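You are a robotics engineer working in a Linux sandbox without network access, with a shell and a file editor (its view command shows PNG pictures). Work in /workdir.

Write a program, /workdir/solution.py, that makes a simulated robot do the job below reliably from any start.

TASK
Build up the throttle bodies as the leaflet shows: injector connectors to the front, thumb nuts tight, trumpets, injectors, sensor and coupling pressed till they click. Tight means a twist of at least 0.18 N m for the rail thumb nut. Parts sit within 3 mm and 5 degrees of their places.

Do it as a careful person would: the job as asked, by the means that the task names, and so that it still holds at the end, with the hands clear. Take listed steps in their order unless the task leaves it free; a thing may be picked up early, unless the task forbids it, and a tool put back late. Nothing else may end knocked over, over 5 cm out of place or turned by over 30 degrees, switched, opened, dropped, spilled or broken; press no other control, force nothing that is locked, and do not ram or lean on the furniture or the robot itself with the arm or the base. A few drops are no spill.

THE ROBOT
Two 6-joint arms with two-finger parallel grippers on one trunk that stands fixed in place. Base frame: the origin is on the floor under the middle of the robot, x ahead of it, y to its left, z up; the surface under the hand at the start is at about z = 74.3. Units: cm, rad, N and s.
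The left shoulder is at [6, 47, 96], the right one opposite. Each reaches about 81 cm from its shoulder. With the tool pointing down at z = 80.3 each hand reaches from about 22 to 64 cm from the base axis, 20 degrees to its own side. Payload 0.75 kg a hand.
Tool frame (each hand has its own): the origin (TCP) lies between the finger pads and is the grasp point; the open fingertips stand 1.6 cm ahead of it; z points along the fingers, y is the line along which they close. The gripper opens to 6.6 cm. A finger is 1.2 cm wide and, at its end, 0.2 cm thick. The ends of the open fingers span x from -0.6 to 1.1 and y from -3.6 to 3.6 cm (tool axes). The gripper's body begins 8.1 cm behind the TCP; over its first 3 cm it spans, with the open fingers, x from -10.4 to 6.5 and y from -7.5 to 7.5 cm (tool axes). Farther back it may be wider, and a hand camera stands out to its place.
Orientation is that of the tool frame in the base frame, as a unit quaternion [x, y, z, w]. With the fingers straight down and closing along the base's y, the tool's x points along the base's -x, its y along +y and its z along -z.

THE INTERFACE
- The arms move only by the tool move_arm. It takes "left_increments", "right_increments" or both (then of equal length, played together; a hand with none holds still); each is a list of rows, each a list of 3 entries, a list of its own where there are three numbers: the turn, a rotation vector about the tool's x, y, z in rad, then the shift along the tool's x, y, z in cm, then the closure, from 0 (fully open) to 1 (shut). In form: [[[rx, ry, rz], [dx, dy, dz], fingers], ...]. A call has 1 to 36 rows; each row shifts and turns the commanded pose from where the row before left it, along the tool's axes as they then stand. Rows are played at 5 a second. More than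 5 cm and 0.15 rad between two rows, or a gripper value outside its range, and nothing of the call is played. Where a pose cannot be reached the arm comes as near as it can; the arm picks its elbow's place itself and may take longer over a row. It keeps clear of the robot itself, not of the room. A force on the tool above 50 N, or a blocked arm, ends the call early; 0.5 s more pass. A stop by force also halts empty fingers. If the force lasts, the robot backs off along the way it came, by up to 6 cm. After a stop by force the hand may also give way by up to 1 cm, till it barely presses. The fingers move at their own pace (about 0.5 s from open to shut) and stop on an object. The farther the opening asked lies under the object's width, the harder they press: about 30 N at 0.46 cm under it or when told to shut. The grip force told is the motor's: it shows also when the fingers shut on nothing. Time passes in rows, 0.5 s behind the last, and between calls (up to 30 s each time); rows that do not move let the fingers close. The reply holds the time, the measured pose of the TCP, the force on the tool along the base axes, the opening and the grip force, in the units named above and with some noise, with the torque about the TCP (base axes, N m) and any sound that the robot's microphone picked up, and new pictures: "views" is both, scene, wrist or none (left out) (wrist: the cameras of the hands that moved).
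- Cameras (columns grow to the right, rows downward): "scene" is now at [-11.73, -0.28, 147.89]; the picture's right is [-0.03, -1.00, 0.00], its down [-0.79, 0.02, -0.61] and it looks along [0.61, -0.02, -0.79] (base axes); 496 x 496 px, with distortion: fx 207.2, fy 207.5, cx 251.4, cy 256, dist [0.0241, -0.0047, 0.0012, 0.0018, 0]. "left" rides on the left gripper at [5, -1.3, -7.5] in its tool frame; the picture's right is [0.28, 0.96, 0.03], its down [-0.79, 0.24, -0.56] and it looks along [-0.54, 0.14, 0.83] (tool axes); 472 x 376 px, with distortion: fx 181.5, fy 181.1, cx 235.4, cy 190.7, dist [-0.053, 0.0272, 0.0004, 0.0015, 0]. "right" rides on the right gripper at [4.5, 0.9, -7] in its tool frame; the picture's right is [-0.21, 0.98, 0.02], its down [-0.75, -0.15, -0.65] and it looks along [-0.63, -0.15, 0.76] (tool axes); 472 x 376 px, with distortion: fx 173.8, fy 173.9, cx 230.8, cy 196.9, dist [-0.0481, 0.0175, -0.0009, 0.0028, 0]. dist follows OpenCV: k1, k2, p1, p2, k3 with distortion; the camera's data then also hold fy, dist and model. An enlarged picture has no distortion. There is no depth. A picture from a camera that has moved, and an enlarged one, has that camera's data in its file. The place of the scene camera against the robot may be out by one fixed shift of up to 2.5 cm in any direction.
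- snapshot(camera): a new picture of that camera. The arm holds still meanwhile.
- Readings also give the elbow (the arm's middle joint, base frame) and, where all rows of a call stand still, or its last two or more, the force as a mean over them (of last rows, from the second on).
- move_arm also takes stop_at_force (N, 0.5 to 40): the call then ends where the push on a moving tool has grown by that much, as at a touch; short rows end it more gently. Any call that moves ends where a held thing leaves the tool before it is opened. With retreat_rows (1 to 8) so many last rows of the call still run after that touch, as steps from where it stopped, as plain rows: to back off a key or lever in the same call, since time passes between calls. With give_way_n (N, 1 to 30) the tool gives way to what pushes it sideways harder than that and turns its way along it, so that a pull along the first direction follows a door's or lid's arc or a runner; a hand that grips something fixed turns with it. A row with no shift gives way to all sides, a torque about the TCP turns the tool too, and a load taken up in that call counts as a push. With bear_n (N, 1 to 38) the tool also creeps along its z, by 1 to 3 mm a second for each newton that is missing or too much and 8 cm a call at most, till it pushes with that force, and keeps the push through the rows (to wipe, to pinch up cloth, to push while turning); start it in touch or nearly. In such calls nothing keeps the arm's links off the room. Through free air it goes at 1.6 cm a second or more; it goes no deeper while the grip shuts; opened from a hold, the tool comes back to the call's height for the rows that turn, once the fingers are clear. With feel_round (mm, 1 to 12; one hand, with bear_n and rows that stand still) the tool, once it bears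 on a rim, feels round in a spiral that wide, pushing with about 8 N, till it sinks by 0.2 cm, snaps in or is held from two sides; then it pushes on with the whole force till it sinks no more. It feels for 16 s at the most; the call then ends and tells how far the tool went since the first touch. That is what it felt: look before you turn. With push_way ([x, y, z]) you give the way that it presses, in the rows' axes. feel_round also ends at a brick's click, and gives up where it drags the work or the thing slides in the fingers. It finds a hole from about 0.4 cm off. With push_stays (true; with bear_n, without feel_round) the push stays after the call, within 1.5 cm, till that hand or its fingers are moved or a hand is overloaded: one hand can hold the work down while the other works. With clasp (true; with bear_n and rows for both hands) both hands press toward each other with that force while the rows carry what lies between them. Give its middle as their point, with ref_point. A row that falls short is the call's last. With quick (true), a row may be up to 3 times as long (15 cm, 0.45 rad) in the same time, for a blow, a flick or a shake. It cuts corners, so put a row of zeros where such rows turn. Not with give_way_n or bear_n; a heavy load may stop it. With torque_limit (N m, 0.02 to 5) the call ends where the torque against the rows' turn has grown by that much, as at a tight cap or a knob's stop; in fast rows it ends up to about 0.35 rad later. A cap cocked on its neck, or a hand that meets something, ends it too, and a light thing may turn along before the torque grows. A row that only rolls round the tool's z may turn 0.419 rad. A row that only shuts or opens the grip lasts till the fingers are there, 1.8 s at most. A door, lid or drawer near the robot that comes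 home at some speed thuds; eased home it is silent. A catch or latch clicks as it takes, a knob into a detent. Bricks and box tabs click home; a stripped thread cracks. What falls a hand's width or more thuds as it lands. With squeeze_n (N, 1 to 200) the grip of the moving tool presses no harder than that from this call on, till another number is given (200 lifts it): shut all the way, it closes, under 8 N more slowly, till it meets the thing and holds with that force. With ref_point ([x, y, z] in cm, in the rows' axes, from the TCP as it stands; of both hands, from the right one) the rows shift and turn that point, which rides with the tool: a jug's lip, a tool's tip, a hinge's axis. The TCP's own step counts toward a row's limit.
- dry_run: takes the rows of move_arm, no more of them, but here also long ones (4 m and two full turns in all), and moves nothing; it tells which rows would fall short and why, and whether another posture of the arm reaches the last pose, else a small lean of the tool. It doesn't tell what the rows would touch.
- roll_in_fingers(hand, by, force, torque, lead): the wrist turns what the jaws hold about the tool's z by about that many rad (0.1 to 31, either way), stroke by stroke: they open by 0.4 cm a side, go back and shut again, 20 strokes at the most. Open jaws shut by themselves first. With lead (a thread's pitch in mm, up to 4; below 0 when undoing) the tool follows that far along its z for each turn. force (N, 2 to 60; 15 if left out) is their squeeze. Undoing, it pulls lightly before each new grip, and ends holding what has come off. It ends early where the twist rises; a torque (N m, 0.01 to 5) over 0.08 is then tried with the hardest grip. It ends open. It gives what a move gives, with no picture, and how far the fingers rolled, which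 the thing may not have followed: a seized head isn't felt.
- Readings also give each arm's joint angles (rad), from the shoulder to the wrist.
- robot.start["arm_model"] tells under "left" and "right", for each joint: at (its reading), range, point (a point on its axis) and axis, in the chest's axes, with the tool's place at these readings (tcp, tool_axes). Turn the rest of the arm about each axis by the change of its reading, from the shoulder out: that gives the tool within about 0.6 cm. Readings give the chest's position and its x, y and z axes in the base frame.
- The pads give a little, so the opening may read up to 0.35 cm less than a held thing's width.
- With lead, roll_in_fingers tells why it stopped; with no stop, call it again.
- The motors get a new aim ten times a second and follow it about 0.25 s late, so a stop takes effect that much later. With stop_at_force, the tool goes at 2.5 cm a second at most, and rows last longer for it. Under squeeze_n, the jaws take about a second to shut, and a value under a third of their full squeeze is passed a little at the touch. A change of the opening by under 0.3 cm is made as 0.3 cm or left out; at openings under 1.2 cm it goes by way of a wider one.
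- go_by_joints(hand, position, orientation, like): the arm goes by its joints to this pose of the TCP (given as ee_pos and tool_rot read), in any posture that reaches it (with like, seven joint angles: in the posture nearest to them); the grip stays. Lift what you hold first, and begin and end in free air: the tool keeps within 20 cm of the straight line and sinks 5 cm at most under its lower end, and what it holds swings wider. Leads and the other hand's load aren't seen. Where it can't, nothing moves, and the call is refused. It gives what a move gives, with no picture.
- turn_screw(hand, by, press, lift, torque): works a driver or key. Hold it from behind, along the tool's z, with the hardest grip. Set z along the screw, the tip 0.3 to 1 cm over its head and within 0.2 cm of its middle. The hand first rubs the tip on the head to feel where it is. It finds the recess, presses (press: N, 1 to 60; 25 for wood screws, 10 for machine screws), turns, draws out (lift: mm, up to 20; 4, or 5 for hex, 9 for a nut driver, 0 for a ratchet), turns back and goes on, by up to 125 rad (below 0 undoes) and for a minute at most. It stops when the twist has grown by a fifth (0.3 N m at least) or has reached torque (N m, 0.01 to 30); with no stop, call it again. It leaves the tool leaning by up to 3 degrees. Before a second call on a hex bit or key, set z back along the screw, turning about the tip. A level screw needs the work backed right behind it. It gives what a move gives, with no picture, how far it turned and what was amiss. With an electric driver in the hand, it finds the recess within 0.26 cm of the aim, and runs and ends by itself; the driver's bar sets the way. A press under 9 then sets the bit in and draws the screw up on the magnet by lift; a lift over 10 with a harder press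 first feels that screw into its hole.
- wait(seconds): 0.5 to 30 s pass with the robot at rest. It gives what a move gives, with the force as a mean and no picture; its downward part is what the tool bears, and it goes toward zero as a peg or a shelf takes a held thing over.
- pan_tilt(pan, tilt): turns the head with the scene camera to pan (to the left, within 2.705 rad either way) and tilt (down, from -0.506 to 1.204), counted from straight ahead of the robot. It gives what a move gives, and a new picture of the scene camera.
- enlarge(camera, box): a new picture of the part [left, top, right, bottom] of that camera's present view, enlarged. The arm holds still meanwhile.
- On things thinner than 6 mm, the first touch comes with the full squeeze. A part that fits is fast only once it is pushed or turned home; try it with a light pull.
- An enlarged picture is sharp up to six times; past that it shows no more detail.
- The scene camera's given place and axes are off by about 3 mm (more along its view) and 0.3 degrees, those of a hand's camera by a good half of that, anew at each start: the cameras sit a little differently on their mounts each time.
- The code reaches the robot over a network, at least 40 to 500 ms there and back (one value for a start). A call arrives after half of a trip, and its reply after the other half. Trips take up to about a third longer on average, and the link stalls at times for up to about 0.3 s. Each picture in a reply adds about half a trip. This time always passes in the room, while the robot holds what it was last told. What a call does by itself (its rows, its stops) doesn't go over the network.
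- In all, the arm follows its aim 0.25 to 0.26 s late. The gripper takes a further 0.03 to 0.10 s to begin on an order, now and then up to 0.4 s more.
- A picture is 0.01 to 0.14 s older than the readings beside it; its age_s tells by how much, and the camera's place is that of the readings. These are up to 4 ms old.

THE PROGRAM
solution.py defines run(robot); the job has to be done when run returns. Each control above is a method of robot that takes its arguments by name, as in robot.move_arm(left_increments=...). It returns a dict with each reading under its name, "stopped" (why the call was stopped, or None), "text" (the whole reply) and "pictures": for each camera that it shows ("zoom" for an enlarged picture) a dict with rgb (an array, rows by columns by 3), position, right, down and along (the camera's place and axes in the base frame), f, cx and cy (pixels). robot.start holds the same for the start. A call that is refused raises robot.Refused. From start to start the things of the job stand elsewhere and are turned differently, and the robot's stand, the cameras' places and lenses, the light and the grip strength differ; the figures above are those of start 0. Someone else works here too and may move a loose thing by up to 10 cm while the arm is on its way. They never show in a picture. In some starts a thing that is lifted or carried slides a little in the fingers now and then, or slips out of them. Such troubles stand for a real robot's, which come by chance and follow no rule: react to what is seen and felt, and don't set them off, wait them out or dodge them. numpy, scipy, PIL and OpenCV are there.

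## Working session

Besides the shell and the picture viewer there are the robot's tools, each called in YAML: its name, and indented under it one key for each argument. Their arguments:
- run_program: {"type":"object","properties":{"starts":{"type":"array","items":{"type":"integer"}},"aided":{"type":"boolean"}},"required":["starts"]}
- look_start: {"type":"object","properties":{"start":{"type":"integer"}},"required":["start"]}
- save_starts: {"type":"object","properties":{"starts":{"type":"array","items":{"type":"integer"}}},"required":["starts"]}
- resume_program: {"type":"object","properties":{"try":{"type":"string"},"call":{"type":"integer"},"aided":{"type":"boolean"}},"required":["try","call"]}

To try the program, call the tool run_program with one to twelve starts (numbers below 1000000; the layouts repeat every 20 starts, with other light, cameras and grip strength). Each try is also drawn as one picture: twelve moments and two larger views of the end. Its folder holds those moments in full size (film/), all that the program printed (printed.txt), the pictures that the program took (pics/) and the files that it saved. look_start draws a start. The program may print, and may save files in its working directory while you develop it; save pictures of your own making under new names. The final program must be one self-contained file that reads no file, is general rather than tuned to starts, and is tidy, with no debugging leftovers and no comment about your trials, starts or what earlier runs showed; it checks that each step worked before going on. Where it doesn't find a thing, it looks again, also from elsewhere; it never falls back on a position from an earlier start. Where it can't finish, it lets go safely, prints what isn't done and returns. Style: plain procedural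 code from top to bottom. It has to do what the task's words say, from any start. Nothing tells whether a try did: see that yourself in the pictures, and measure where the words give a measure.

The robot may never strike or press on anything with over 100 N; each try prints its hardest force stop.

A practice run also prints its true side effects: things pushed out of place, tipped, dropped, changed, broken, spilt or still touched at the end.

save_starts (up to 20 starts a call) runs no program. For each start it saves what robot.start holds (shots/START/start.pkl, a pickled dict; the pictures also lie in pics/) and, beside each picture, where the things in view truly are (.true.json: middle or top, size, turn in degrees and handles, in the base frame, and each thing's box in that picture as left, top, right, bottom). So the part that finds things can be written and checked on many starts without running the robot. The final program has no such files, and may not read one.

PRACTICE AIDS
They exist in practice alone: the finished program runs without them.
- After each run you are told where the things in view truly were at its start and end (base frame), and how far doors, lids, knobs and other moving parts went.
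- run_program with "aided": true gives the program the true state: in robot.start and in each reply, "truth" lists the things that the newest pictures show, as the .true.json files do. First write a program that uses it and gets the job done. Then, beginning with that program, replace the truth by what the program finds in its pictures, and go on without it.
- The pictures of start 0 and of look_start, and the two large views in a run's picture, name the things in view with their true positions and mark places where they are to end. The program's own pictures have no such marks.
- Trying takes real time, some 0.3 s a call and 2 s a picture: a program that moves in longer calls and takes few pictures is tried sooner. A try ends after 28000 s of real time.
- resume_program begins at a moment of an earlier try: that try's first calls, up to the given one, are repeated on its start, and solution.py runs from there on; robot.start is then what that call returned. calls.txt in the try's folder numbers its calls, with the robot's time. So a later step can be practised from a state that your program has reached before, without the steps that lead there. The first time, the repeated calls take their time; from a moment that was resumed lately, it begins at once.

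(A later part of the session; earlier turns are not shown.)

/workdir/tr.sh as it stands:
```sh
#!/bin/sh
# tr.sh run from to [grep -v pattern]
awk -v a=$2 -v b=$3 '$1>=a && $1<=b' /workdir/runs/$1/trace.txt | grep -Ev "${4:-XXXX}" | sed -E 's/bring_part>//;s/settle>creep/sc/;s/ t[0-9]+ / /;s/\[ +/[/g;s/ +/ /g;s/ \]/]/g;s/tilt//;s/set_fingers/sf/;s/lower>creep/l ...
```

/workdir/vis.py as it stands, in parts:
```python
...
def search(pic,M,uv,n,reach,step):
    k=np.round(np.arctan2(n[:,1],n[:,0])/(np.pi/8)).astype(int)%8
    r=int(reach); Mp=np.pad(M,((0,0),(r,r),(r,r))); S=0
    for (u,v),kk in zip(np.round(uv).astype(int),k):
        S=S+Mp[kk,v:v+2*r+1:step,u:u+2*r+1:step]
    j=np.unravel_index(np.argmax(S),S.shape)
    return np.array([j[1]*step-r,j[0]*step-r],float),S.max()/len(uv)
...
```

```bash
cd /workdir; cat src/d_arms.py; ./tr.sh 078_start375 660 724 'SEE' | head -70
```

```text
# ---------------------------------------------------------------- arms

SHOULDERS = {'left': np.array([6, 47, 96.0]), 'right': np.array([6, -47, 96.0])}
LINKS = ((2, (0, 0, 0)), (1, (6, 0, 30)), (1, (20, 0, 0)), (0, (10, 0, 0)), (1, (10.5, 0, 0)), (0, (9.5, 0, 0)))
UPPER_ARM, FOREARM, HAND_LENGTH, STRETCH = np.hypot(6, 30), 30.0, 20.0, 59.3
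LOWEST = np.array([-2.0, -0.9, 0.58, -2.6, 0.3, -2.85])
HIGHEST = np.array([2.0, 1.19, 2.6, 2.6, 2.05, 2.85])
STIFFNESS = np.array([180, 150, 250, 80, 110, 20.0])
OPEN, FINGERTIP = 6.6, np.array([0.3, 0, 1.616])


def forward_kinematics(hand, joints):
    """The tool's pose, and each joint's axis and place."""
    pose, axes, places = shift(*SHOULDERS[hand]), [], []
    for (axis, link), angle in zip(LINKS, joints - (0, 0, np.pi / 2, 0, 0, 0)):
        axes.append(pose[:3, axis])
        places.append(pose[:3, 3])
        pose = pose @ turn(*np.eye(3)[axis] * angle) @ shift(*link)
    return pose @ turn(y=np.pi / 2), np.array(axes), np.array(places)


def inverse_kinematics(hand, pose):
    wrist = apply(pose, (0, 0, -HAND_LENGTH)) - SHOULDERS[hand]
    span, waist = min(norm(wrist), UPPER_ARM + FOREARM - 0.01), bearing(wrist)
    rise = np.arctan2(wrist[2], norm(wrist[:2]))
    upper = rise + np.arccos((span ** 2 + UPPER_ARM ** 2 - FOREARM ** 2) / (2 * span * UPPER_ARM))
    fore = rise - np.arccos((span ** 2 + FOREARM ** 2 - UPPER_ARM ** 2) / (2 * span * FOREARM))
    lift = np.arctan2(30, 6) - upper
    rest = turn(y=fore) @ turn(z=-waist) @ pose @ turn(y=-np.pi / 2)
    return np.array([waist, lift, np.pi / 2 - fore - lift, np.arctan2(rest[1, 0], -rest[2, 0]),
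                     np.arccos(np.clip(rest[0, 0], -1, 1)), np.arctan2(rest[0, 1], rest[0, 2])])


def gravity_load(hand, joints):
    """The torque of the arm's own weight on each joint, in N m."""
    tool, axes, places = forward_kinematics(hand, joints)
    centres = np.vstack([(places[:-1] + places[1:]) / 2, apply(tool, (-1.5, 0, -10))])
    weights = np.triu(np.ones((6, 6))) * (0, 0.09, 0.031, 0.04, 0.012, 0.059)
    levers = weights @ centres - weights.sum(1)[:, None] * places
    return levers[:, 0] * axes[:, 1] - levers[:, 1] * axes[:, 0]


def true_pose(hand, joints, errors):
    """Where the tool truly is at these readings: with the joints' offsets and sag, and the misfit of the arm's foot."""
    sag = np.r_[0, errors[6:10], 0] * gravity_load(hand, joints)
    return nudge(errors[10:16], SHOULDERS[hand]) @ forward_kinematics(hand, joints + errors[:6] + sag)[0]


def joints_for(hand, pose):
    """The readings at which the tool truly has this pose."""
    errors = job.errors[hand]
    joints = inverse_kinematics(hand, inverse(nudge(errors[10:16], SHOULDERS[hand])) @ pose) - errors[:6]
    return joints - np.r_[0, errors[6:10], 0] * gravity_load(hand, joints)


def shoulder(hand):
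    """Where a shoulder truly is."""
    return SHOULDERS[hand] + job.errors[hand][10:13]


def nearest_hand(point, hands=HANDS):
    return min(hands, key=lambda hand: norm(shoulder(hand)[:2] - point[:2]))


def reachable(hand, pose):
    if not 20 < norm(apply(pose, (0, 0, -HAND_LENGTH)) - shoulder(hand)) < STRETCH:
        return False
    joints = joints_for(hand, pose)
    return bool((joints > LOWEST).all() and (joints < HIGHEST).all())


def read_pose(hand):
    return frame(Rotation.from_quat(job.reply[hand + '_tool_rot']).as_matrix(), job.reply[hand + '_ee_pos'])


def read_joints(hand):
    """The joint angles that best suit the readings of the tool's pose and of the elbow's place."""
    pose = read_pose(hand)
    joints = inverse_kinematics(hand, pose)
    _, axes, places = forward_kinematics(hand, joints)
    elbow = np.cross(axes, places[2] - places).T * (1, 1, 0, 0, 0, 0)
    slopes = np.vstack([jacobian(hand, joints, np.zeros(3)) * np.c_[[1, 1, 1, 5, 5, 5]], elbow])
    return joints + np.linalg.lstsq(slopes, np.r_[np.zeros(6), job.reply[hand + '_elbow'] - places[2]], rcond=None)[0]


def tool_pose(hand):
    return true_pose(hand, read_joints(hand), job.errors[hand])


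def held_pose(hand):
    return tool_pose(hand) @ inverse(job.arms[hand].grasp)


def holder():
    return next((hand for hand in HANDS if job.arms[hand].load), None)


def finger_gap(hand):
    return job.reply[hand + '_finger_gap']


def twist(hand):
    return job.reply[hand + '_torque'][2]


def jacobian(hand, joints, point):
    """How a point of the tool frame shifts and turns with each joint."""
    tool, axes, places = forward_kinematics(hand, joints)
    return np.r_[np.cross(axes, apply(tool, point) - places).T, axes.T]


def rows_for(hand, aims, pace):
    """The rows that lead the motors' aim through a list of joint angles, by at most so many cm a row."""
    arm = job.arms[hand]
    rows, pose = [], forward_kinematics(hand, arm.aim)[0]
    for aim in aims:
        share, start = 0.0, arm.aim
        while share < 1:
            speed = jacobian(hand, arm.aim, np.zeros(3)) @ (aim - start)
            needed = max(norm(speed[:3]) / pace, norm(speed[3:]) / 0.12, abs(aim - start).max() / 0.15, 1e-6)
            share = min(1.0, share + (1 - share) / np.ceil(needed * (1 - share)) + 1e-9)
            arm.aim = start + share * (aim - start)
            last, pose = pose, forward_kinematics(hand, arm.aim)[0]
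            step = step_of(inverse(last) @ pose)
            rows.append([step[3:].tolist(), step[:3].tolist(), arm.closure])
    return rows


def play(rows, **options):
    """Plays the rows of one hand or both, and listens for a part that clicks home or pops off."""
    count = max(map(len, rows.values()))
    rows = {hand: [[[0] * 3, [0] * 3, job.arms[hand].closure]] * (count - len(own)) + own for hand, own in rows.items()}
    for first in range(0, count, 36):
        job.reply = job.robot.move_arm(**{hand + '_increments': rows[hand][first:first + 36] for hand in rows},
                                       **options)
        heard = str(job.reply.get('heard'))
        job.fastened = 'pop' not in heard and (job.fastened or 'snap' in heard or 'click' in heard)
        if job.reply['stopped'] or 'out of reach' in job.reply['text']:
            for hand in rows:
                job.arms[hand].aim = read_joints(hand)
            raise Trouble(f"a move was stopped: {job.reply['stopped'] or 'out of reach'}")


def command(hand, aims, pace=3.5, **options):
    play({hand: rows_for(hand, aims, pace)}, **options)


def lag_scale(hand, joints):
    """Sag and friction grow with a joint's load."""
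    return 1 + abs(gravity_load(hand, joints))


def aims_for(hand, path):
    """Aims that lie ahead of a path of joint readings by what each joint has lately lagged in that direction."""
    arm = job.arms[hand]
    aims, last, arm.run = [], read_joints(hand), np.zeros(6)
    for joints in path:
        change = joints - last
        arm.run = np.where(change * arm.run > 0, arm.run + change, change)
        ways = np.where(abs(arm.run) > 0.002, arm.run > 0, arm.ways)
        if (ways != arm.ways)[1:3].any():
            aims.append(last + arm.lags[ways, range(6)] * lag_scale(hand, last))
        aims.append(joints + arm.lags[ways, range(6)] * lag_scale(hand, joints))
        last, arm.ways = joints, ways
    return aims


def follow(hand, path, pace=3.5, **options):
    """Moves through joint readings in free air, and learns from how far the joints lag at the end."""
    arm, aims = job.arms[hand], aims_for(hand, path)
    command(hand, aims + aims[-1:], pace, **options)
    surprise = (arm.aim - read_joints(hand)) / lag_scale(hand, path[-1]) - arm.lags[arm.ways, range(6)]
    arm.lags[arm.ways, range(6)] += (abs(arm.run) > 0.015) * 0.3 * np.clip(surprise, -0.002, 0.002)
    arm.friction = abs(job.reply[hand + '_contact_force'][2])


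def touching(hand):
    return job.reply[hand + '_contact_force'][2] > job.arms[hand].friction + 5


def relax(*hands):
    """Takes the strain off the arms."""
    rows = {}
    for hand in hands:
        arm, joints = job.arms[hand], read_joints(hand)
        rows[hand] = rows_for(hand, np.linspace(arm.aim, joints + arm.lags.mean(0) * lag_scale(hand, joints), 3), 4)
    play(rows)


def glide(hand, pose, pace=1.0, **options):
    """Moves the tool along a straight line."""
    start = tool_pose(hand)
    step = step_of(pose @ inverse(start), start[:3, 3])
    count = int(max(norm(step[:3]) / pace, norm(step[3:]) / 0.1)) + 1
    path = [joints_for(hand, nudge(step * (k + 1) / count, start[:3, 3]) @ start) for k in range(count)]
    follow(hand, np.clip(path, LOWEST - 0.1, HIGHEST + 0.02), **options)


def fine_step(hand, joints, point, error):
    """The joint step that moves a point of the tool by an error while the elbow, which sticks, stays as it is."""
    weights = np.array([1, 1, 1, 2, 2, 2])
    slopes = jacobian(hand, joints, point) * weights[:, None] * (1, 1, 0, 1, 1, 1)
    return np.linalg.lstsq(slopes, error * weights, rcond=None)[0]


def backed_off(hand, pose, offset):
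    """The pose at this offset from which fine steps lead to the given one."""
    joints = joints_for(hand, pose)
    return true_pose(hand, joints + fine_step(hand, joints, FINGERTIP, np.r_[offset, 0, 0, 0]), job.errors[hand])


def pose_error(hand, pose, point):
    tool = tool_pose(hand)
    return step_of(pose @ inverse(tool), apply(tool, point))


def creep(hand, pose, point=FINGERTIP, **options):
    """One fine step toward a pose. The shoulder's play is taken up where it turns round; a small rise is left out."""
    arm, joints, error = job.arms[hand], read_joints(hand), pose_error(hand, pose, point)
    error[2] *= not 0 < error[2] < 0.25
    step, start = fine_step(hand, joints, point, error), arm.aim.copy()
    way = int(step[1] > 0)
    if abs(step[1]) > 0.001 and way != arm.ways[1]:
        start[1] = joints[1] + (0.9 * arm.lags[way, 1] + 0.1 * arm.lags[1 - way, 1]) * lag_scale(hand, joints)[1]
        arm.ways[1] = way
    count = int(norm(error[:3]) / 0.7) + 1
    command(hand, [start + step * min(k / count, 1) for k in range(count + 2)], **options)


def settle(hand, pose, point=FINGERTIP, within=0.05, slack=0.12):
    """Creeps until a point of the tool is within so many cm of its place sideways, and no higher than the slack."""
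    for _ in range(8):
        error = pose_error(hand, pose, point)
        if touching(hand) or norm(error[:2]) < within and -slack < error[2] < slack + 0.25:
            break
        creep(hand, pose, point)


def set_fingers(hand, gap, squeeze=200):
    job.arms[hand].closure = float(np.clip(1 - gap / OPEN, 0, 1))
    command(hand, [job.arms[hand].aim] * 2, squeeze_n=squeeze)


def roll_wrist(hand, angle, step=0.4, **options):
    """Rolls the wrist alone."""
    count = int(abs(angle) / step) + 1
    job.arms[hand].aim = job.arms[hand].aim + (0, 0, 0, 0, 0, angle)
    play({hand: [[[0, 0, angle / count * (k < count)], [0, 0, 0], job.arms[hand].closure] for k in range(count + 2)]},
         **options)


def anchor(hand):
    """In free air: gives the motors a known aim, from which the rows then count."""
    arm, joints = job.arms[hand], read_joints(hand)
    aim = joints + arm.lags.mean(0) * lag_scale(hand, joints)
    pose = forward_kinematics(hand, aim)[0]
    job.reply = job.robot.go_by_joints(hand=hand, position=pose[:3, 3].tolist(), like=job.reply[hand + '_joint angles'],
                                       orientation=Rotation.from_matrix(pose[:3, :3]).as_quat().tolist())
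    arm.aim = aim


def pointing(way, lean=0.0, roll=0.0):
    """The tool's axes with the fingers leaning from straight down toward a bearing."""
    return turn(z=way) @ turn(y=np.pi - lean) @ turn(z=roll)


def rest_pose(hand):
    way = np.sign(SHOULDERS[hand][1]) * 20 * DEG
    return shift(*SHOULDERS[hand]) @ turn(z=way) @ shift(x=33, z=6) @ pointing(0)


def set_up(robot):
    """Starts the job's records."""
    vars(job).clear()
    vars(job).update(robot=robot, reply=robot.start, scale=0.97, table=74.3, shapes={}, lenses={}, greys={}, arms={},
                     things=[], bank=None, surveyed=None, middle=None, fastened=False, stuck=False, efforts=0,
                     mishaps=0, shaken=False, errors=dict(scene=np.zeros(3), left=np.zeros(22), right=np.zeros(22)))
    for hand in HANDS:
        job.lenses[hand] = robot.start['pictures'].get(hand) or robot.snapshot(camera=hand)['pictures'][hand]
        job.arms[hand] = Record(mount=inverse(read_pose(hand)) @ given_pose(job.lenses[hand]), aim=read_joints(hand),
                                closure=0.0, friction=5.0, ways=np.ones(6, int), load=None, grasp=None, offsets=[],
                                lags=np.array([[-2, -5.2, -3.4, -2, -1, -2], [2, -0.5, 0, 2, 1, 2]]) / 1000)


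def clear_view():
    """Swings the arms out of the head camera's way and turns that to the table."""
    for hand in HANDS:
        anchor(hand)
        follow(hand, [joints_for(hand, rest_pose(hand))])
    job.lenses['scene'] = job.robot.pan_tilt(pan=0, tilt=0.88)['pictures']['scene']
    job.greys['scene'] = np.median(job.lenses['scene']['rgb'][200:300, 120:380], (0, 1))


660 dab>sc l nut p[10.58 -3.27 9.88] [-0.8 0.] yaw119.8 F[-3 10 0] gap2.31 g32.6 T0.05 
661 dab>sc l nut p[10.79 -3.24 9.9] [-1.3 -0.1] yaw119.8 F[0 -2 -4] gap2.31 g32.7 T0.02 
662 dab>sc l nut p[10.79 -3.11 10.09] [-1.5 -0.6] yaw119.6 F[4 -14 -2] gap2.28 g33.0 T0.01 
663 dab>sc l nut p[10.79 -3.11 10.09] [-1.5 -0.6] yaw119.6 F[2 -8 -4] gap2.28 g32.8 T-0.01 
664 dab>sc l nut p[10.7 -3.13 10.13] [-1.1 -0.4] yaw119.8 F[4 -13 -2] gap2.28 g33.2 T-0.04 
665 dab>lo l nut p[10.43 -3.12 9.58] [-0.6 0.] yaw120.0 F[-1 2 3] gap2.28 g33.0 T0.06 
666 dab>lo l nut p[10.57 -3.02 9.61] [-0.8 -0.1] yaw119.9 F[-2 10 5] gap2.28 g33.2 T0.07 
667 dab>lo l nut p[10.78 -3.05 8.84] [-1.1 -0.4] yaw119.9 F[0 1 2] gap2.28 g33.7 T0.05 
668 dab>lo l nut p[10.77 -3.06 8.65] [-0.9 -0.4] yaw120.0 F[0 2 3] gap2.28 g32.5 T0.03 
669 dab>lo l nut p[10.79 -3.04 8.64] [-1. -0.5] yaw120.0 F[-3 10 7] gap2.28 g33.1 T-0.01 
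670 dab>lo l nut p[10.78 -3.05 8.64] [-0.9 -0.5] yaw119.9 F[-2 6 10] gap2.28 g32.9 T0.03 
671 insert>dab>relax l nut p[10.8 -3.11 8.74] [-0.9 -0.2] yaw120.1 F[-2 9 0] gap2.28 g33.0 T-0.1 
673 insert>draw_off>relax l nut p[10.78 -3.11 8.88] [0. 0.1] yaw119.9 F[-3 9 -2] gap2.28 g32.5 T-0.06 
674 insert>draw_off>sf l - p[10.9 -3.21 9.48] [28.6 14.6] yaw-149.6 F[-1 2 0] gap3.77 g0.0 T-0.05 
675 insert>draw_off>creep l - p[10.12 -3.56 12.66] [27.5 14.1] yaw-149.2 F[2 -7 -4] gap3.77 g0.1 T-0.02 
677 hover>park>travel l - p[-61.58 9.6 25.01] [0.3 0.7] yaw-72.5 F[1 0 4] gap3.77 g0.0 T-0.02 
678 inspect>hover>travel r - p[10.83 -3.21 13.93] [-2.1 3.1] yaw5.2 F[1 1 3] gap5.51 g0.1 T-0.01 
680 SITS nut [10.76 -3.11 8.84] [-0.6 -1.2] 120.1
681 tighten r - p[10.73 -2.98 12.76] [-1.9 1.8] yaw108.9 F[1 0 2] gap3.81 g0.1 T0.01 
682 tighten>sc r - p[10.53 -2.85 11.23] [-1.5 1.4] yaw109.3 F[0 1 2] gap3.81 g0.0 T-0.02 
683 tighten>sc r - p[10.73 -2.96 9.03] [0.1 0.4] yaw108.8 F[-1 -1 2] gap3.81 g0.0 T0.03 
684 tighten>sc r - p[10.6 -2.75 9.03] [-0.3 0.9] yaw108.9 F[-2 -2 2] gap3.81 g0.0 T0.04 
685 tighten>sf r - p[10.57 -2.76 9.02] [-0.6 0.4] yaw109.2 F[-3 -3 4] gap2.31 g32.9 T0.01 
686 tighten>roll_wrist r - p[10.37 -3.16 8.9] [-0.4 0.5] yaw-164.5 F[-2 0 0] gap2.31 g33.2 T0.0 
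687 tighten>sf r - p[10.4 -3.12 8.9] [-0.3 0.6] yaw-164.8 F[-1 0 2] gap3.81 g0.0 T-0.02 
688 tighten>roll_wrist r - p[10.65 -2.65 8.91] [-0.3 0.8] yaw104.6 F[0 0 2] gap3.81 g0.0 T-0.08 
689 tighten>sf r - p[10.6 -2.67 8.91] [-0.4 0.7] yaw104.6 F[0 0 2] gap2.28 g33.0 T-0.04 
690 tighten>roll_wrist r - p[10.34 -3.17 8.83] [-0.4 0.4] yaw-163.7 F[0 1 0] gap2.28 g33.0 T0.03 
691 tighten>sf r - p[10.35 -3.16 8.83] [-0.4 0.5] yaw-163.7 F[0 1 1] gap3.77 g0.0 T-0.04 
692 tighten>roll_wrist r - p[10.74 -2.7 8.83] [-0.1 0.2] yaw104.6 F[-2 -3 1] gap3.77 g0.0 T-0.04 
693 tighten>sf r - p[10.72 -2.73 8.83] [0. 0.6] yaw104.6 F[-2 -3 1] gap2.24 g32.8 T-0.02 
694 tighten>roll_wrist r - p[10.49 -3.12 8.78] [-0.2 0.2] yaw-163.4 F[-1 -1 0] gap2.24 g33.4 T0.04 
695 tighten>sf r - p[10.49 -3.11 8.78] [-0.2 0.3] yaw-164.0 F[-2 -3 0] gap3.84 g0.1 T-0.01 
696 tighten>roll_wrist r - p[10.65 -2.69 8.77] [-0.4 0.4] yaw104.7 F[0 1 1] gap3.84 g0.1 T0.0 
697 tighten>sf r - p[10.68 -2.67 8.77] [-0.3 0.4] yaw104.7 F[0 0 3] gap2.24 g32.5 T0.02 
698 tighten>roll_wrist r - p[10.42 -3.14 8.72] [-0.5 0.3] yaw-164.3 F[0 0 0] gap2.24 g33.0 T0.0 
699 tighten>sf r - p[10.43 -3.13 8.72] [-0.5 0.3] yaw-164.3 F[-1 -1 0] gap3.84 g0.1 T0.0 
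700 tighten>roll_wrist r - p[10.68 -2.73 8.72] [-0.4 0.3] yaw104.2 F[0 0 1] gap3.84 g0.1 T-0.07 
701 tighten>sf r - p[10.69 -2.74 8.72] [-0.3 0.3] yaw104.4 F[0 1 1] gap2.24 g32.5 T-0.02 
702 tighten>roll_wrist r - p[10.46 -3.15 8.66] [-0.1 0.4] yaw-164.0 F[0 1 0] gap2.24 g32.9 T0.04 
703 tighten>sf r - p[10.47 -3.15 8.66] [-0.1 0.4] yaw-164.3 F[-1 -1 0] gap3.84 g0.1 T-0.02 
704 tighten>roll_wrist r - p[10.72 -2.77 8.67] [-0. 0.4] yaw104.9 F[-2 -3 0] gap3.84 g0.1 T-0.02 
705 tighten>sf r - p[10.7 -2.78 8.67] [-0. 0.4] yaw104.9 F[-1 0 0] gap2.24 g32.7 T0.0 
706 tighten>roll_wrist r - p[10.52 -3.14 8.64] [-0. 0.5] yaw-163.7 F[0 0 0] gap2.24 g33.0 T0.09 
707 tighten>sf r - p[10.48 -3.12 8.64] [-0.1 0.5] yaw-164.0 F[0 0 0] gap3.84 g0.0 T0.01 
708 tighten>roll_wrist r - p[10.77 -2.74 8.64] [0.1 0.5] yaw104.8 F[0 0 1] gap3.84 g0.1 T0.01 
709 tighten>sf r - p[10.75 -2.75 8.64] [0. 0.5] yaw104.9 F[0 0 1] gap2.24 g33.2 T-0.03 
710 tighten>roll_wrist r - p[10.54 -3.14 8.6] [0. 0.5] yaw-163.6 F[0 0 0] gap2.24 g33.6 T0.06 
711 tighten>sf r - p[10.53 -3.15 8.6] [-0. 0.5] yaw-163.9 F[-1 0 0] gap3.84 g0.1 T0.07 
712 tighten>roll_wrist r - p[10.71 -2.71 8.61] [-0.1 0.6] yaw104.9 F[0 -1 0] gap3.84 g0.0 T-0.04 
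713 tighten>sf r - p[10.73 -2.72 8.61] [-0.1 0.6] yaw104.9 F[0 0 0] gap2.24 g32.8 T0.01 
714 tighten>roll_wrist r - p[10.51 -3.17 8.56] [-0.1 0.4] yaw-163.6 F[1 2 0] gap2.24 g33.2 T0.04 
715 tighten>sf r - p[10.51 -3.16 8.56] [-0.1 0.4] yaw-163.7 F[1 2 0] gap3.84 g0.1 T0.04 
716 tighten>roll_wrist r - p[10.79 -2.72 8.56] [-0.1 0.1] yaw104.6 F[0 0 0] gap3.84 g0.1 T-0.01 
717 tighten>sf r - p[10.76 -2.73 8.55] [-0.1 0.1] yaw104.9 F[1 1 1] gap2.24 g33.0 T0.03 
718 EVENT move_arm {'stopped in row 5 (right hand)': 'the torque grew by the amount asked; the commanded pose is now the measured one'} stop
718 tighten>roll_wrist r - p[10.98 -2.73 8.54] [-0. 0.1] yaw69.4 F[1 1 1] gap2.24 g33.2 T-0.24 
719 tighten>roll_wrist r - p[10.98 -2.74 8.55] [0.1 0.5] yaw69.0 F[1 1 0] gap2.24 g33.1 T0.27 
720 tighten>roll_wrist r - p[10.99 -2.74 8.55] [0.1 0.5] yaw66.5 F[0 -2 0] gap2.24 g32.5 T0.37 
721 tighten>roll_wrist r - p[10.99 -2.74 8.55] [0.1 0.5] yaw66.6 F[0 1 0] gap2.24 g32.8 T-0.15 
722 tighten>sf r - p[10.99 -2.75 8.54] [0.1 0.5] yaw67.2 F[0 1 0] gap3.84 g0.1 T0.0 
723 tighten>glide r - p[10.55 -2.7 13.17] [-0.7 1.] yaw68.8 F[0 -1 -4] gap3.84 g0.0 T0.0 
724 MARK 6
```

```bash
cd /workdir; grep -n -A14 -E "def rail|'rail'|'nut'" src/b_shapes.py | head -90; cat dv.py | head -120
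```

```text
83:    'rail': ([(0, 0, [(0.4, 2.0, 's'), (0.4, 3.1, 's'), (0.29, 3.2, 's'), (0, 3.2, 's')])]
84-             + [(x, 0, [(0.35, 2.01, 's'), (0, 2.01, 's')]) for x in STUD_X],
85-             [box((-12.78, 12.78), (-1, 1), (0, 2.0), 'r')]),
86:    'nut': ([(0, 0, [(0.33, 0, 'k'), (0.75, 0, 'k'), (0.75, 0.5, 'K'), (1.27, 0.5, 'k'), (1.27, 1.37, 'k'),
87-                     (1.0, 1.5, 'k'), (0.33, 1.5, 'k'), (0.33, 0, 'K')])], []),
88-    'coupling': ([(0, 0, [(0, 0, 's'), (0.42, 0, 'k'), (0.9, 0, 's'), (0.9, 0.37, 's'), (0.9, 1.15, 'k'),
89-                          (0.9, 2.28, 's'), (0.79, 2.4, 's'), (0.54, 2.4, 's'), (0.54, 3.24, 'y'), (0.39, 3.4, 'y'),
90-                          (0, 3.4, 'y')])], []),
91-    'ring': ([(0, 0, [(2.03, 0, 'o'), (2.48, 0, 'o'), (2.48, 0.69, 'o'), (2.03, 0.69, 'o'), (2.03, 0, 'O')])], []),
92-    'short trumpet': (trumpet(4.0, 'b'), []),
93-    'long trumpet': (trumpet(6.2, 'a'), []),
94-}
95-
96-
97-def shape_of(kind):
98-    key = kind, round(job.scale, 4)
99-    if key not in job.shapes:
100:        mesh = 0.4 if kind in ('bank', 'rack') else 0.25 if kind == 'rail' or 'trumpet' in kind else 0.15
101-        job.shapes[key] = make_shape(*PLANS[kind], job.scale, mesh)
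102-    return job.shapes[key]
103-
104-
105-def finger_shape(gap):
106-    """The tapered ends of the fingers, in the tool frame."""
107-    corners = np.array([(-1.83, 0.49, -3), (-0.16, 0.03, 1.616), (-1.83, 2.27, -3), (-0.16, 0.12, 1.616),
108-                        (1.7, 0.49, -3), (0.82, 0.03, 1.616), (1.7, 2.27, -3), (0.82, 0.12, 1.616)])
109-    key = 'fingers', round(gap, 2)
110-    if key not in job.shapes:
111-        job.shapes[key] = make_shape([], [((corners + (0, gap / 2, 0)) * (1, side, 1), 'k') for side in (1, -1)])
112-    return job.shapes[key]
113-
114-
"""dev helpers: logging robot wrapper, drawing, truth"""
import os; os.environ['OMP_NUM_THREADS']='1'
import lib, pickle, time, re, copy
from lib import *
from mont import mont
cv2.setNumThreads(1)
np.set_printoptions(suppress=True,precision=2,linewidth=200)
NAMES={'throttle body bank':'bank','air pressure sensor':'sensor','green injector':'injector','fuel rail':'rail','rail thumb nut':'nut','fuel coupling':'coupling','trumpet seal ring':'ring','short intake trumpet':'short trumpet','long intake trumpet':'long trumpet'}
def start_no(): return int(re.search(r'start(\d+)',os.getcwd()).group(1))
def draw(pic,items,up=2,spacing=3):
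    im=cv2.resize(pic.rgb[:,:,::-1],None,fx=up,fy=up,interpolation=cv2.INTER_CUBIC)
    for it,(shape,pose) in enumerate(items):
        for u,v in (edge_samples(pic,shape,pose,spacing)[1]+.5)*up-.5: cv2.circle(im,(int(round(u*8)),int(round(v*8))),4,[(0,255,0),(255,0,255),(255,255,0)][it%3],-1,cv2.LINE_AA,3)
    return im
def slim(p): return Record(**{**vars(p),'maps':{},'screens':[]})
def state(): return copy.deepcopy({k:v for k,v in vars(job).items() if k not in('robot','shapes')})
def restore(st,robot=None):
    vars(job).clear(); vars(job).update(copy.deepcopy(st),shapes={},robot=robot)
def true_pose_of(t,scale):
    k=NAMES[t['name']]; c=np.array(t['centre'],float); old=job.scale; job.scale=scale; sh=shape_of(k); job.scale=old
    return shift(*c)@turn(z=t.get('yaw',0)*DEG)@shift(*-sh.centre)
LOG=dict(pics=[],states={},n=0,ims=[])
class Spy:
    def __init__(s,r,n0=0): s.r=r; s.start=r.start; s.Refused=r.Refused; LOG['n']=n0; s.truth=None
    def __getattr__(s,k):
        def f(**kw):
            LOG['n']+=1; r=getattr(s.r,k)(**kw)
            if r.get('truth'): s.truth=r['truth']
            ex={a:b for a,b in r.items() if a not in KEYS and not re.match('(left|right)_|.*allow|.*times; it',a)}
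            if ex or r.get('stopped'): note('EVENT',k,ex,r.get('stopped') or '')
            return r
        return f
KEYS={'stopped','text','t','pictures','truth','chest position','chest axes','head pan, tilt'}
def callers(n=3):
    import traceback
    return [f.name for f in traceback.extract_stack() if f.filename.endswith('lib.py') and f.name not in('command','follow','persist','build','<genexpr>','<listcomp>','<lambda>')][-n:]
def note(*a):
    TRACE.write(f"{LOG['n']} "+' '.join(map(str,a))+'\n'); TRACE.flush()
def spy_track():
    t0=lib.match
    def t(pic,kind,guesses,*a,**k):
        p,q=t0(pic,kind,guesses,*a,**k); sh=shape_of(kind); c=apply(guesses[0],sh.centre); who=(callers(1) or ['-'])[0]
        if who=='still_there' and q>SURE or who=='identify' and q<SURE-.05: return p,q
        if who=='identify': note('SEE',who,kind,apply(p,sh.centre).round(1),'up',p[2,2].round(1),'q',np.round(q,2)); return p,q
        note('SEE',who,pic.camera[0],kind,step_of(p@inverse(guesses[0]),c)*[1,1,1,57.3,57.3,57.3],'q',np.round(q,2))
        if who=='inspect': P=inverse(job.bank.pose)@p; note('SITS',kind,P[:3,3],np.degrees(P[:2,2]).round(1),np.degrees(bearing(P[:,0])).round(1))
        rec=Record(n=LOG['n'],pic=slim(pic),kind=kind,guesses=guesses,pose=p,gap=finger_gap(pic.camera) if pic.camera in HANDS else 0,tool=tool_pose(pic.camera) if pic.camera in HANDS else None,things=[(x.kind,x.pose) for x in job.things if any(x.pose is b for a_,b in pic.screens)],args=(a,k),scale=job.scale,greys=job.greys,who=who,q=q)
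        pickle.dump(rec,open(f"m{LOG['n']:04d}.pkl",'wb'))
        im=draw(pic,[(sh,p)],1,7); cv2.imwrite(f"v{LOG['n']:04d}.jpg",im if pic.camera=='scene' else im[::-1,::-1]); return p,q
    lib.match=t
def mark(name): LOG['states'][name]=(LOG['n'],state()); note('MARK',name); dump()
def dump(): pickle.dump(LOG,open('log.pkl','wb'))
def status(h,ref=None,tag=''):
    a=job.arms[h]; P=tool_pose(h)@inverse(a.grasp)
    print(tag,LOG['n'],step_of(P@inverse(ref),ref[:3,3])*[1,1,1,57.3,57.3,57.3],'F',np.round(job.reply.get(h+'_mean force',job.reply[h+'_contact_force'])),'gap',finger_gap(h),((a.aim-read_joints(h))*1000).round())
def from_truth(o):
    b=o['bank']; G=job.bank.pose@inverse(true_pose_of(b,job.scale)); job.bank.seat=np.eye(4); job.things=[job.bank]
    for t in o['truth']:
        k=NAMES.get(t['name'])
        if k and k!='bank':
            P=true_pose_of(t,job.scale)
            if t.get('tilt',0)>60: P=P@shift(z=1.7)@turn(y=np.pi/2)@shift(z=-1.7)
            job.things.append(Record(kind=k,pose=G@P,seat=None))
    R=[t.pose for t in job.things if t.kind in('sensor','injector')]
    job.things.append(Record(kind='rack',pose=frame(R[0][:3,:3],np.mean([r[:3,3] for r in R],0)-[0,0,.6]),seat=None))
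def of(k): return [t for t in job.things if t.kind==k]
def spy_moves(names=('creep',),full=False):
    p0=lib.play
    def p(rows,**k):
        try: p0(rows,**k)
        finally:
            import traceback
            fn=callers()
            for h in rows:
                a=job.arms[h]; P=tool_pose(h)@inverse(a.grasp) if a.load else tool_pose(h)@shift(*FINGERTIP)
                if job.bank: P=inverse(job.bank.pose)@P
                LOG.setdefault('q',[]).append((LOG['n'],h,fn[-3:],a.aim.copy(),read_joints(h),np.r_[job.reply.get(h+'_mean force',job.reply[h+'_contact_force']),job.reply[h+'_torque']]))
                tilt=np.degrees(np.arcsin(np.clip(P[:2,2],-1,1)))
                TRACE.write(f"{LOG['n']} t{job.reply['t']:.0f} {'>'.join(fn[-3:])} {h[0]} {a.load.kind if a.load else '-'} p{P[:3,3]} tilt{tilt.round(1)} yaw{np.degrees(bearing(P[:,0])):.1f} F{np.round(job.reply.get(h+'_mean force',job.reply[h+'_contact_force'])).astype(int)} gap{finger_gap(h)} g{job.reply[h+'_gripper_force']} T{job.reply[h+'_torque'][2]} {job.reply.get('heard') or ''}\n"); TRACE.flush()
    lib.play=p
    global TRACE; TRACE=open('trace.txt','w'); lib.print=lambda *a:note('PRINT',*a)
def resume(robot,run,name):
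    n,st=pickle.load(open(f'/workdir/runs/{run}/log.pkl','rb'))['states'][name]; robot=Spy(robot,n); restore(st,robot); job.reply={**job.reply,**robot.start}; spy_track(); spy_moves(); return robot
def whole(robot,first=-2,last=99):
    t0=time.time()
    if first<-1:
        spy_track(); spy_moves(); robot=Spy(robot); lib.set_up(robot); lib.persist(lib.prepare,rounds=3); mark('-2')
    if first<0:
        if not lib.persist(lib.bring_bank): print('BANK FAILED'); last=-1
        mark('-1')
    for k,(kind,place) in enumerate(STEPS):
        if first<=k<=last:
            ok=lib.build(kind,place); mark(str(k))
            if not ok: print('FAILED',k,kind); break
    lib.persist(lib.stand_back,rounds=3)
    print('done',LOG['n'],'real',round(time.time()-t0),'cpu',round(time.process_time()))
```

```bash
cd /workdir; cat > nutstat.py <<'E'
import glob,re,sys
import numpy as np
for f in sorted(glob.glob('runs/0[4-7]*/trace.txt')):
    L=open(f).read().split('\n'); cur=[]; 
    def flush():
        if not cur: return
        z=[float(re.search(r'p\[\s*\S+\s+\S+\s+([-\d.]+)',l).group(1)) for l in cur if 'roll_wrist' in l]
        if not z: return
        ev=sum('EVENT' in l for l in cur); n=sum('set_fingers' in l for l in cur)//2
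        z0=[float(re.search(r'p\[\s*\S+\s+\S+\s+([-\d.]+)',l).group(1)) for l in cur if 'set_fingers' in l][0]
        yaw=0; last=None
        print(f[5:17].ljust(13),cur[0].split()[0].rjust(4),cur[0].split()[3],'sits',sits,'z0',z0,'zmin',min(z),'rel %.2f %.2f'%(z0-sits,min(z)-sits),'strokes',n,'ev',ev,'*' if ev>1 else '')
    sits=0
    for l in L:
        if 'tighten' in l or (cur and 'EVENT' in l): cur.append(l)
        else:
            flush(); cur=[]
            if 'SITS nut' in l: sits=float(re.search(r'\[\s*\S+\s+\S+\s+([-\d.]+)',l).group(1))
    flush()
E
python3 nutstat.py > tmp/nut.txt; wc -l tmp/nut.txt; grep '\*' tmp/nut.txt; awk '{print $14}' tmp/nut.txt | sort -n | uniq -c; awk '{printf "%.1f\n",$12}' tmp/nut.txt | sort -n | uniq -c;  awk '{printf "%.1f\n",$11}' tmp/nut.txt | sort -n | uniq -c
```

```text
24 tmp/nut.txt
078_start367   605 l sits 8.93 z0 9.07 zmin 8.82 rel 0.14 -0.11 strokes 12 ev 5 *
078_start375   464 l sits 8.87 z0 8.8 zmin 8.59 rel -0.07 -0.28 strokes 11 ev 10 *
078_start379   651 r sits 9.48 z0 9.46 zmin 9.02 rel -0.02 -0.46 strokes 10 ev 2 *
      2 7
      5 8
      8 9
      7 10
      1 11
      1 12
      1 -0.7
      2 -0.6
      2 -0.5
      3 -0.4
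      8 -0.3
      1 -0.2
      3 -0.1
      2 0.0
      1 0.1
      1 0.3
      2 -0.1
      1 -0.0
      4 0.0
      9 0.1
      3 0.2
      3 0.3
      2 0.4
```

```bash
cd /workdir; cat tmp/nut.txt; ls runs | cut -c1-3 | uniq -c | tail -30; ls runs/074_start361; head -5 runs/074_start361/calls.txt | cut -c1-200; ./tr.sh 078_start367 604 690 'SEE' | cut -c1-110 | head -100
```

```text
078_start367   605 l sits 8.93 z0 9.07 zmin 8.82 rel 0.14 -0.11 strokes 12 ev 5 *
078_start367   757 r sits 9.0 z0 9.32 zmin 9.02 rel 0.32 0.02 strokes 8 ev 1 
078_start371   560 l sits 8.8 z0 9.09 zmin 8.49 rel 0.29 -0.31 strokes 9 ev 1 
078_start371   646 r sits 8.86 z0 8.99 zmin 8.54 rel 0.13 -0.32 strokes 9 ev 1 
078_start373   635 l sits 8.85 z0 8.94 zmin 8.5 rel 0.09 -0.35 strokes 9 ev 1 
078_start373   723 r sits 8.68 z0 8.81 zmin 8.51 rel 0.13 -0.17 strokes 9 ev 1 
078_start374   546 l sits 9.29 z0 9.33 zmin 8.91 rel 0.04 -0.38 strokes 8 ev 1 
078_start374   628 r sits 9.21 z0 9.63 zmin 9.25 rel 0.42 0.04 strokes 8 ev 1 
078_start375   464 l sits 8.87 z0 8.8 zmin 8.59 rel -0.07 -0.28 strokes 11 ev 10 *
078_start375   681 r sits 8.84 z0 9.02 zmin 8.54 rel 0.18 -0.30 strokes 9 ev 1 
078_start376   691 l sits 9.09 z0 9.4 zmin 9.36 rel 0.31 0.27 strokes 8 ev 1 
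078_start376   792 r sits 8.97 z0 9.11 zmin 8.71 rel 0.14 -0.26 strokes 8 ev 1 
078_start377   468 l sits 9.18 z0 9.41 zmin 8.91 rel 0.23 -0.27 strokes 9 ev 1 
078_start377   555 r sits 9.36 z0 9.76 zmin 9.22 rel 0.40 -0.14 strokes 10 ev 1 
078_start378   530 l sits 9.62 z0 9.57 zmin 8.96 rel -0.05 -0.66 strokes 10 ev 1 
078_start378   620 r sits 9.64 z0 9.65 zmin 9.08 rel 0.01 -0.56 strokes 10 ev 1 
078_start379   562 l sits 9.47 z0 9.48 zmin 8.89 rel 0.01 -0.58 strokes 9 ev 1 
078_start379   651 r sits 9.48 z0 9.46 zmin 9.02 rel -0.02 -0.46 strokes 10 ev 2 *
078_start380   587 l sits 9.58 z0 9.62 zmin 9.19 rel 0.04 -0.39 strokes 10 ev 1 
078_start380   678 r sits 9.45 z0 9.56 zmin 9.19 rel 0.11 -0.26 strokes 10 ev 1 
078_start389   749 l sits 8.83 z0 8.94 zmin 8.92 rel 0.11 0.09 strokes 7 ev 1 
078_start389   829 r sits 8.9 z0 9.09 zmin 8.79 rel 0.19 -0.11 strokes 7 ev 1 
078_start391   548 l sits 8.82 z0 8.96 zmin 8.36 rel 0.14 -0.46 strokes 9 ev 1 
078_start391   631 r sits 8.81 z0 8.86 zmin 8.45 rel 0.05 -0.36 strokes 10 ev 1 
     12 049
      1 050
      1 051
      1 052
      1 053
     12 054
      1 055
      6 056
      6 057
      8 058
     12 059
      1 060
     12 061
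      1 062
     12 063
      1 064
      1 065
      1 066
      1 067
      1 068
     12 069
      1 070
      1 071
      1 072
      1 073
     12 074
      8 075
     12 076
      8 077
     12 078
calls.txt
film
film.png
pics
printed.txt
solution.py
1 0.8 s go_by_joints
2 4.2 s move_arm
3 5.1 s go_by_joints
4 9.5 s move_arm
5 10.7 s pan_tilt
604 SITS nut [-10.9 -3.14 8.93] [0.9 1.9] -150.5
605 tighten l - p[-10.84 -3.16 12.98] [2.3 2.2] yaw-9.3 F[0 0 4] gap3.81 g0.2 T-0.06 
606 tighten>sc l - p[-11. -3.32 11.44] [1.3 1.7] yaw-8.8 F[-2 2 3] gap3.81 g0.1 T-0.01 
607 tighten>sc l - p[-10.89 -3.36 11.37] [1.7 1.7] yaw-8.8 F[-1 4 2] gap3.81 g0.1 T-0.02 
608 tighten>sc l - p[-10.78 -3.29 11.25] [1.7 1.9] yaw-9.1 F[-4 5 1] gap3.81 g0.1 T0.0 
609 tighten>sc l - p[-10.52 -3.16 9.48] [1.5 1.6] yaw-9.2 F[-1 0 3] gap3.81 g0.1 T0.0 
610 tighten>sc l - p[-10.6 -3.22 9.32] [1.3 1.5] yaw-9.2 F[-1 2 2] gap3.81 g0.1 T0.0 
611 tighten>sc l - p[-10.85 -3.31 9.15] [0.4 1.3] yaw-9.3 F[-2 3 1] gap3.81 g0.0 T-0.01 
612 tighten>sc l - p[-10.71 -3.36 9.14] [0.9 0.8] yaw-9.1 F[-1 0 3] gap3.81 g0.1 T-0.03 
613 tighten>sc l - p[-10.79 -3.26 9.07] [0.9 1.] yaw-9.1 F[-1 4 1] gap3.81 g0.0 T0.02 
614 tighten>sf l - p[-10.8 -3.21 9.07] [0.8 1.2] yaw-9.1 F[-2 3 2] gap2.34 g33.0 T-0.03 
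615 tighten>roll_wrist l - p[-10.98 -3.01 9.03] [0.7 1.] yaw86.6 F[-5 7 1] gap2.3 g32.9 T0.03 
616 tighten>sf l - p[-11.03 -2.83 9.02] [1. 1.2] yaw86.6 F[-1 1 2] gap3.81 g0.0 T0.02 
617 tighten>roll_wrist l - p[-10.76 -3.12 9.02] [1. 1.3] yaw-4.9 F[-1 1 1] gap3.81 g0.1 T-0.01 
618 tighten>sf l - p[-10.76 -3.14 9.] [0.7 1.4] yaw-4.8 F[-2 3 1] gap2.32 g33.0 T0.03 
619 tighten>roll_wrist l - p[-10.98 -2.84 8.97] [0.7 1.3] yaw86.4 F[-2 5 1] gap2.27 g33.2 T0.11 
620 tighten>sf l - p[-11.02 -2.79 8.97] [0.6 1.5] yaw86.0 F[-3 6 1] gap3.78 g0.0 T0.03 
621 tighten>roll_wrist l - p[-10.72 -3.04 9.] [0.8 1.2] yaw-5.4 F[0 2 1] gap3.78 g0.1 T-0.01 
622 tighten>sf l - p[-10.73 -3.05 9.] [0.7 1.2] yaw-5.5 F[0 0 3] gap2.3 g33.0 T0.07 
623 tighten>roll_wrist l - p[-10.99 -2.74 8.98] [0.8 1.1] yaw86.6 F[0 -1 0] gap2.27 g33.1 T0.07 
624 tighten>sf l - p[-11.01 -2.69 8.98] [0.8 1.2] yaw86.4 F[0 1 1] gap3.78 g0.1 T0.02 
625 tighten>roll_wrist l - p[-10.75 -3.04 8.98] [0.7 1.1] yaw-5.1 F[-1 1 1] gap3.78 g0.1 T-0.01 
626 tighten>sf l - p[-10.75 -3.04 8.98] [0.7 1.1] yaw-4.5 F[-1 1 2] gap2.3 g33.4 T0.0 
627 tighten>roll_wrist l - p[-10.99 -2.74 8.95] [0.8 1.1] yaw86.4 F[0 1 0] gap2.27 g32.9 T0.07 
628 tighten>sf l - p[-11.03 -2.7 8.95] [0.7 1.2] yaw86.1 F[-1 1 1] gap3.78 g0.1 T0.02 
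629 tighten>roll_wrist l - p[-10.73 -3.06 8.95] [0.8 1.1] yaw-5.2 F[0 0 1] gap3.78 g0.1 T0.03 
630 tighten>sf l - p[-10.74 -3.05 8.95] [0.8 1.2] yaw-5.1 F[0 1 2] gap2.3 g33.5 T0.03 
631 tighten>roll_wrist l - p[-11.03 -2.75 8.92] [0.8 1.1] yaw86.6 F[0 0 0] gap2.27 g32.7 T0.05 
632 tighten>sf l - p[-11.05 -2.69 8.92] [0.7 1.3] yaw86.4 F[0 0 1] gap3.78 g0.0 T0.09 
633 tighten>roll_wrist l - p[-10.72 -3.18 8.92] [0.7 1.4] yaw-5.3 F[0 -1 1] gap3.78 g0.0 T0.0 
634 tighten>sf l - p[-10.74 -3.13 8.92] [0.8 1.] yaw-5.2 F[-1 1 1] gap2.3 g33.3 T0.01 
635 tighten>roll_wrist l - p[-11. -2.82 8.9] [0.9 0.9] yaw86.8 F[-2 4 0] gap2.27 g32.8 T0.06 
636 tighten>sf l - p[-11.03 -2.81 8.91] [0.7 1.4] yaw86.8 F[-2 5 0] gap3.78 g0.1 T-0.02 
637 tighten>roll_wrist l - p[-10.82 -3.06 8.89] [0.6 1.2] yaw-5.3 F[0 0 2] gap3.78 g0.1 T0.02 
638 tighten>sf l - p[-10.81 -3.08 8.89] [0.7 1.2] yaw-5.3 F[1 -1 3] gap2.3 g33.3 T0.01 
639 tighten>roll_wrist l - p[-11.03 -2.82 8.86] [0.9 1.] yaw86.5 F[-2 3 0] gap2.29 g32.8 T0.1 
640 tighten>sf l - p[-11.05 -2.78 8.87] [0.8 1.1] yaw86.2 F[-2 3 0] gap3.79 g0.1 T0.08 
641 tighten>roll_wrist l - p[-10.77 -3.15 8.86] [0.8 1.] yaw-5.2 F[1 -2 2] gap3.79 g0.0 T-0.05 
642 tighten>sf l - p[-10.77 -3.14 8.86] [0.8 1.] yaw-4.8 F[0 0 1] gap2.29 g33.0 T-0.02 
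643 EVENT move_arm {'stopped in row 11 (left hand)': 'the torque grew by the amount asked; the commanded pose 
643 tighten>roll_wrist l - p[-11.24 -3.39 8.84] [0.8 1.] yaw-125.4 F[-3 5 0] gap2.3 g32.7 T-0.3 
644 tighten>roll_wrist l - p[-11.24 -3.38 8.84] [0.8 1.] yaw-126.2 F[0 0 0] gap2.29 g33.1 T0.09 
645 tighten>roll_wrist l - p[-11.23 -3.35 8.85] [0.9 1.] yaw-128.7 F[2 -2 0] gap2.27 g33.3 T0.2 
646 tighten>roll_wrist l - p[-11.25 -3.36 8.84] [0.9 1.] yaw-131.3 F[-2 4 0] gap2.29 g33.0 T0.19 
647 tighten>roll_wrist l - p[-11.27 -3.35 8.84] [0.8 1.] yaw-134.0 F[-1 2 0] gap2.3 g32.8 T0.25 
648 tighten>roll_wrist l - p[-11.3 -3.36 8.85] [0.8 0.9] yaw-136.9 F[-3 5 1] gap2.3 g33.2 T0.25 
649 tighten>roll_wrist l - p[-11.33 -3.32 8.85] [0.7 1.] yaw-139.4 F[-1 1 2] gap2.32 g33.0 T0.28 
650 tighten>roll_wrist l - p[-11.39 -3.26 8.83] [0.7 1.1] yaw-142.4 F[0 -1 5] gap2.34 g33.1 T0.3 
651 tighten>roll_wrist l - p[-11.43 -3.2 8.83] [0.6 1.2] yaw-145.2 F[-1 1 -1] gap2.34 g33.3 T0.26 
652 tighten>roll_wrist l - p[-11.43 -3.19 8.83] [0.6 1.2] yaw-149.2 F[0 2 5] gap2.3 g33.0 T0.1 
653 tighten>roll_wrist l - p[-11.45 -3.16 8.83] [0.7 0.8] yaw-151.7 F[0 2 4] gap2.27 g33.2 T0.08 
654 tighten>roll_wrist l - p[-11.48 -3.14 8.83] [0.7 0.8] yaw-154.6 F[0 2 4] gap2.26 g32.6 T0.13 
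655 tighten>roll_wrist l - p[-11.49 -3.11 8.82] [0.7 0.8] yaw-157.1 F[0 2 5] gap2.26 g33.0 T0.18 
656 tighten>roll_wrist l - p[-11.5 -3.11 8.82] [0.7 0.9] yaw-156.3 F[2 -1 6] gap2.24 g32.5 T-0.02 
657 tighten>sf l - p[-11.51 -3.12 8.83] [0.6 0.8] yaw-156.3 F[-2 5 0] gap3.84 g0.1 T0.02 
658 tighten>roll_wrist l - p[-10.84 -3.16 8.82] [0.6 1.] yaw-4.0 F[-1 2 0] gap3.84 g0.0 T-0.03 
659 tighten>sf l - p[-10.84 -3.11 8.83] [0.6 1.] yaw-4.0 F[-1 3 0] gap2.34 g32.5 T-0.05 
660 EVENT move_arm {'stopped in row 3 (left hand)': 'the torque grew by the amount asked; the commanded pose i
660 tighten>roll_wrist l - p[-10.88 -3.08 8.83] [0.6 1.2] yaw-12.8 F[0 1 0] gap2.3 g33.0 T-0.23 
661 tighten>roll_wrist l - p[-10.9 -3.07 8.83] [0.5 1.2] yaw-13.6 F[-2 4 1] gap2.3 g32.9 T0.22 
662 tighten>roll_wrist l - p[-10.93 -3.06 8.83] [0.7 0.9] yaw-16.3 F[-1 1 0] gap2.3 g32.9 T0.29 
663 tighten>roll_wrist l - p[-10.94 -3.05 8.84] [0.7 1.] yaw-19.0 F[-1 2 0] gap2.32 g32.8 T0.34 
664 tighten>roll_wrist l - p[-10.95 -3.05 8.84] [0.7 1.] yaw-21.7 F[0 2 0] gap2.34 g32.9 T0.34 
665 tighten>roll_wrist l - p[-11.01 -3.02 8.82] [0.6 1.1] yaw-25.0 F[0 1 0] gap2.35 g33.3 T0.27 
666 tighten>roll_wrist l - p[-11.04 -3. 8.82] [0.5 1.2] yaw-27.5 F[2 0 0] gap2.35 g32.6 T0.29 
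667 tighten>roll_wrist l - p[-11.06 -2.98 8.83] [0.5 1.3] yaw-30.7 F[0 4 0] gap2.35 g33.4 T0.21 
668 tighten>roll_wrist l - p[-11.02 -2.97 8.83] [0.6 1.3] yaw-33.9 F[1 1 0] gap2.35 g32.8 T0.15 
669 tighten>roll_wrist l - p[-11.05 -2.93 8.83] [0.6 1.5] yaw-36.8 F[2 -2 0] gap2.34 g33.0 T0.05 
670 tighten>roll_wrist l - p[-11.07 -2.96 8.84] [0.5 1.4] yaw-39.8 F[0 3 0] gap2.3 g33.4 T0.1 
671 tighten>roll_wrist l - p[-11.09 -2.94 8.85] [0.5 1.5] yaw-42.4 F[2 0 0] gap2.29 g33.2 T0.15 
672 tighten>roll_wrist l - p[-11.08 -2.97 8.86] [0.5 1.4] yaw-44.7 F[0 4 1] gap2.29 g33.4 T0.21 
673 tighten>roll_wrist l - p[-11.07 -2.98 8.86] [0.5 1.4] yaw-44.3 F[0 4 0] gap2.29 g33.0 T-0.11 
674 tighten>sf l - p[-10.95 -3.13 8.85] [0.6 1.4] yaw-43.9 F[-1 3 0] gap3.79 g0.1 T-0.06 
675 tighten>roll_wrist l - p[-10.83 -3.06 8.85] [0.7 1.2] yaw-5.0 F[0 0 0] gap3.79 g0.0 T-0.01 
676 tighten>sf l - p[-10.83 -3.1 8.85] [0.7 1.] yaw-5.0 F[0 0 2] gap2.34 g32.7 T-0.03 
677 EVENT move_arm {'stopped in row 3 (left hand)': 'the torque grew by the amount asked; the commanded pose i
677 tighten>roll_wrist l - p[-10.89 -3.08 8.84] [0.6 1.2] yaw-14.6 F[-2 2 -1] gap2.3 g33.1 T-0.2 
678 tighten>roll_wrist l - p[-10.88 -3.1 8.83] [0.7 1.2] yaw-15.2 F[-2 4 0] gap2.3 g33.1 T0.25 
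679 tighten>roll_wrist l - p[-10.92 -3.08 8.84] [0.7 0.9] yaw-17.3 F[-1 4 0] gap2.3 g33.3 T0.34 
680 tighten>roll_wrist l - p[-10.96 -3.03 8.84] [0.6 1.] yaw-20.4 F[-2 3 0] gap2.32 g33.1 T0.32 
681 tighten>roll_wrist l - p[-10.99 -3.03 8.84] [0.6 1.] yaw-23.1 F[0 2 0] gap2.34 g33.5 T0.3 
682 tighten>roll_wrist l - p[-11.01 -3. 8.86] [0.5 1.1] yaw-26.4 F[1 1 0] gap2.35 g32.8 T0.33 
683 tighten>roll_wrist l - p[-11.04 -2.98 8.86] [0.5 1.2] yaw-29.0 F[-1 4 0] gap2.35 g32.8 T0.27 
684 tighten>roll_wrist l - p[-11.03 -2.96 8.85] [0.5 1.3] yaw-32.2 F[1 1 0] gap2.35 g33.1 T0.25 
685 tighten>roll_wrist l - p[-11.07 -2.93 8.84] [0.4 1.4] yaw-35.0 F[1 2 0] gap2.35 g33.0 T0.17 
686 tighten>roll_wrist l - p[-11.04 -2.94 8.85] [0.6 1.4] yaw-38.4 F[2 0 0] gap2.34 g33.3 T0.1 
687 tighten>roll_wrist l - p[-11.06 -2.91 8.85] [0.8 1.5] yaw-41.1 F[4 -3 0] gap2.32 g32.6 T0.09 
688 tighten>roll_wrist l - p[-11.04 -2.96 8.85] [0.6 1.5] yaw-44.2 F[3 -2 0] gap2.3 g32.6 T0.04 
689 tighten>roll_wrist l - p[-11.06 -2.93 8.85] [0.6 1.5] yaw-46.1 F[4 -3 0] gap2.29 g32.6 T0.27 
690 tighten>roll_wrist l - p[-11.06 -2.94 8.85] [0.6 1.5] yaw-45.9 F[3 -1 0] gap2.29 g32.7 T-0.11 
```

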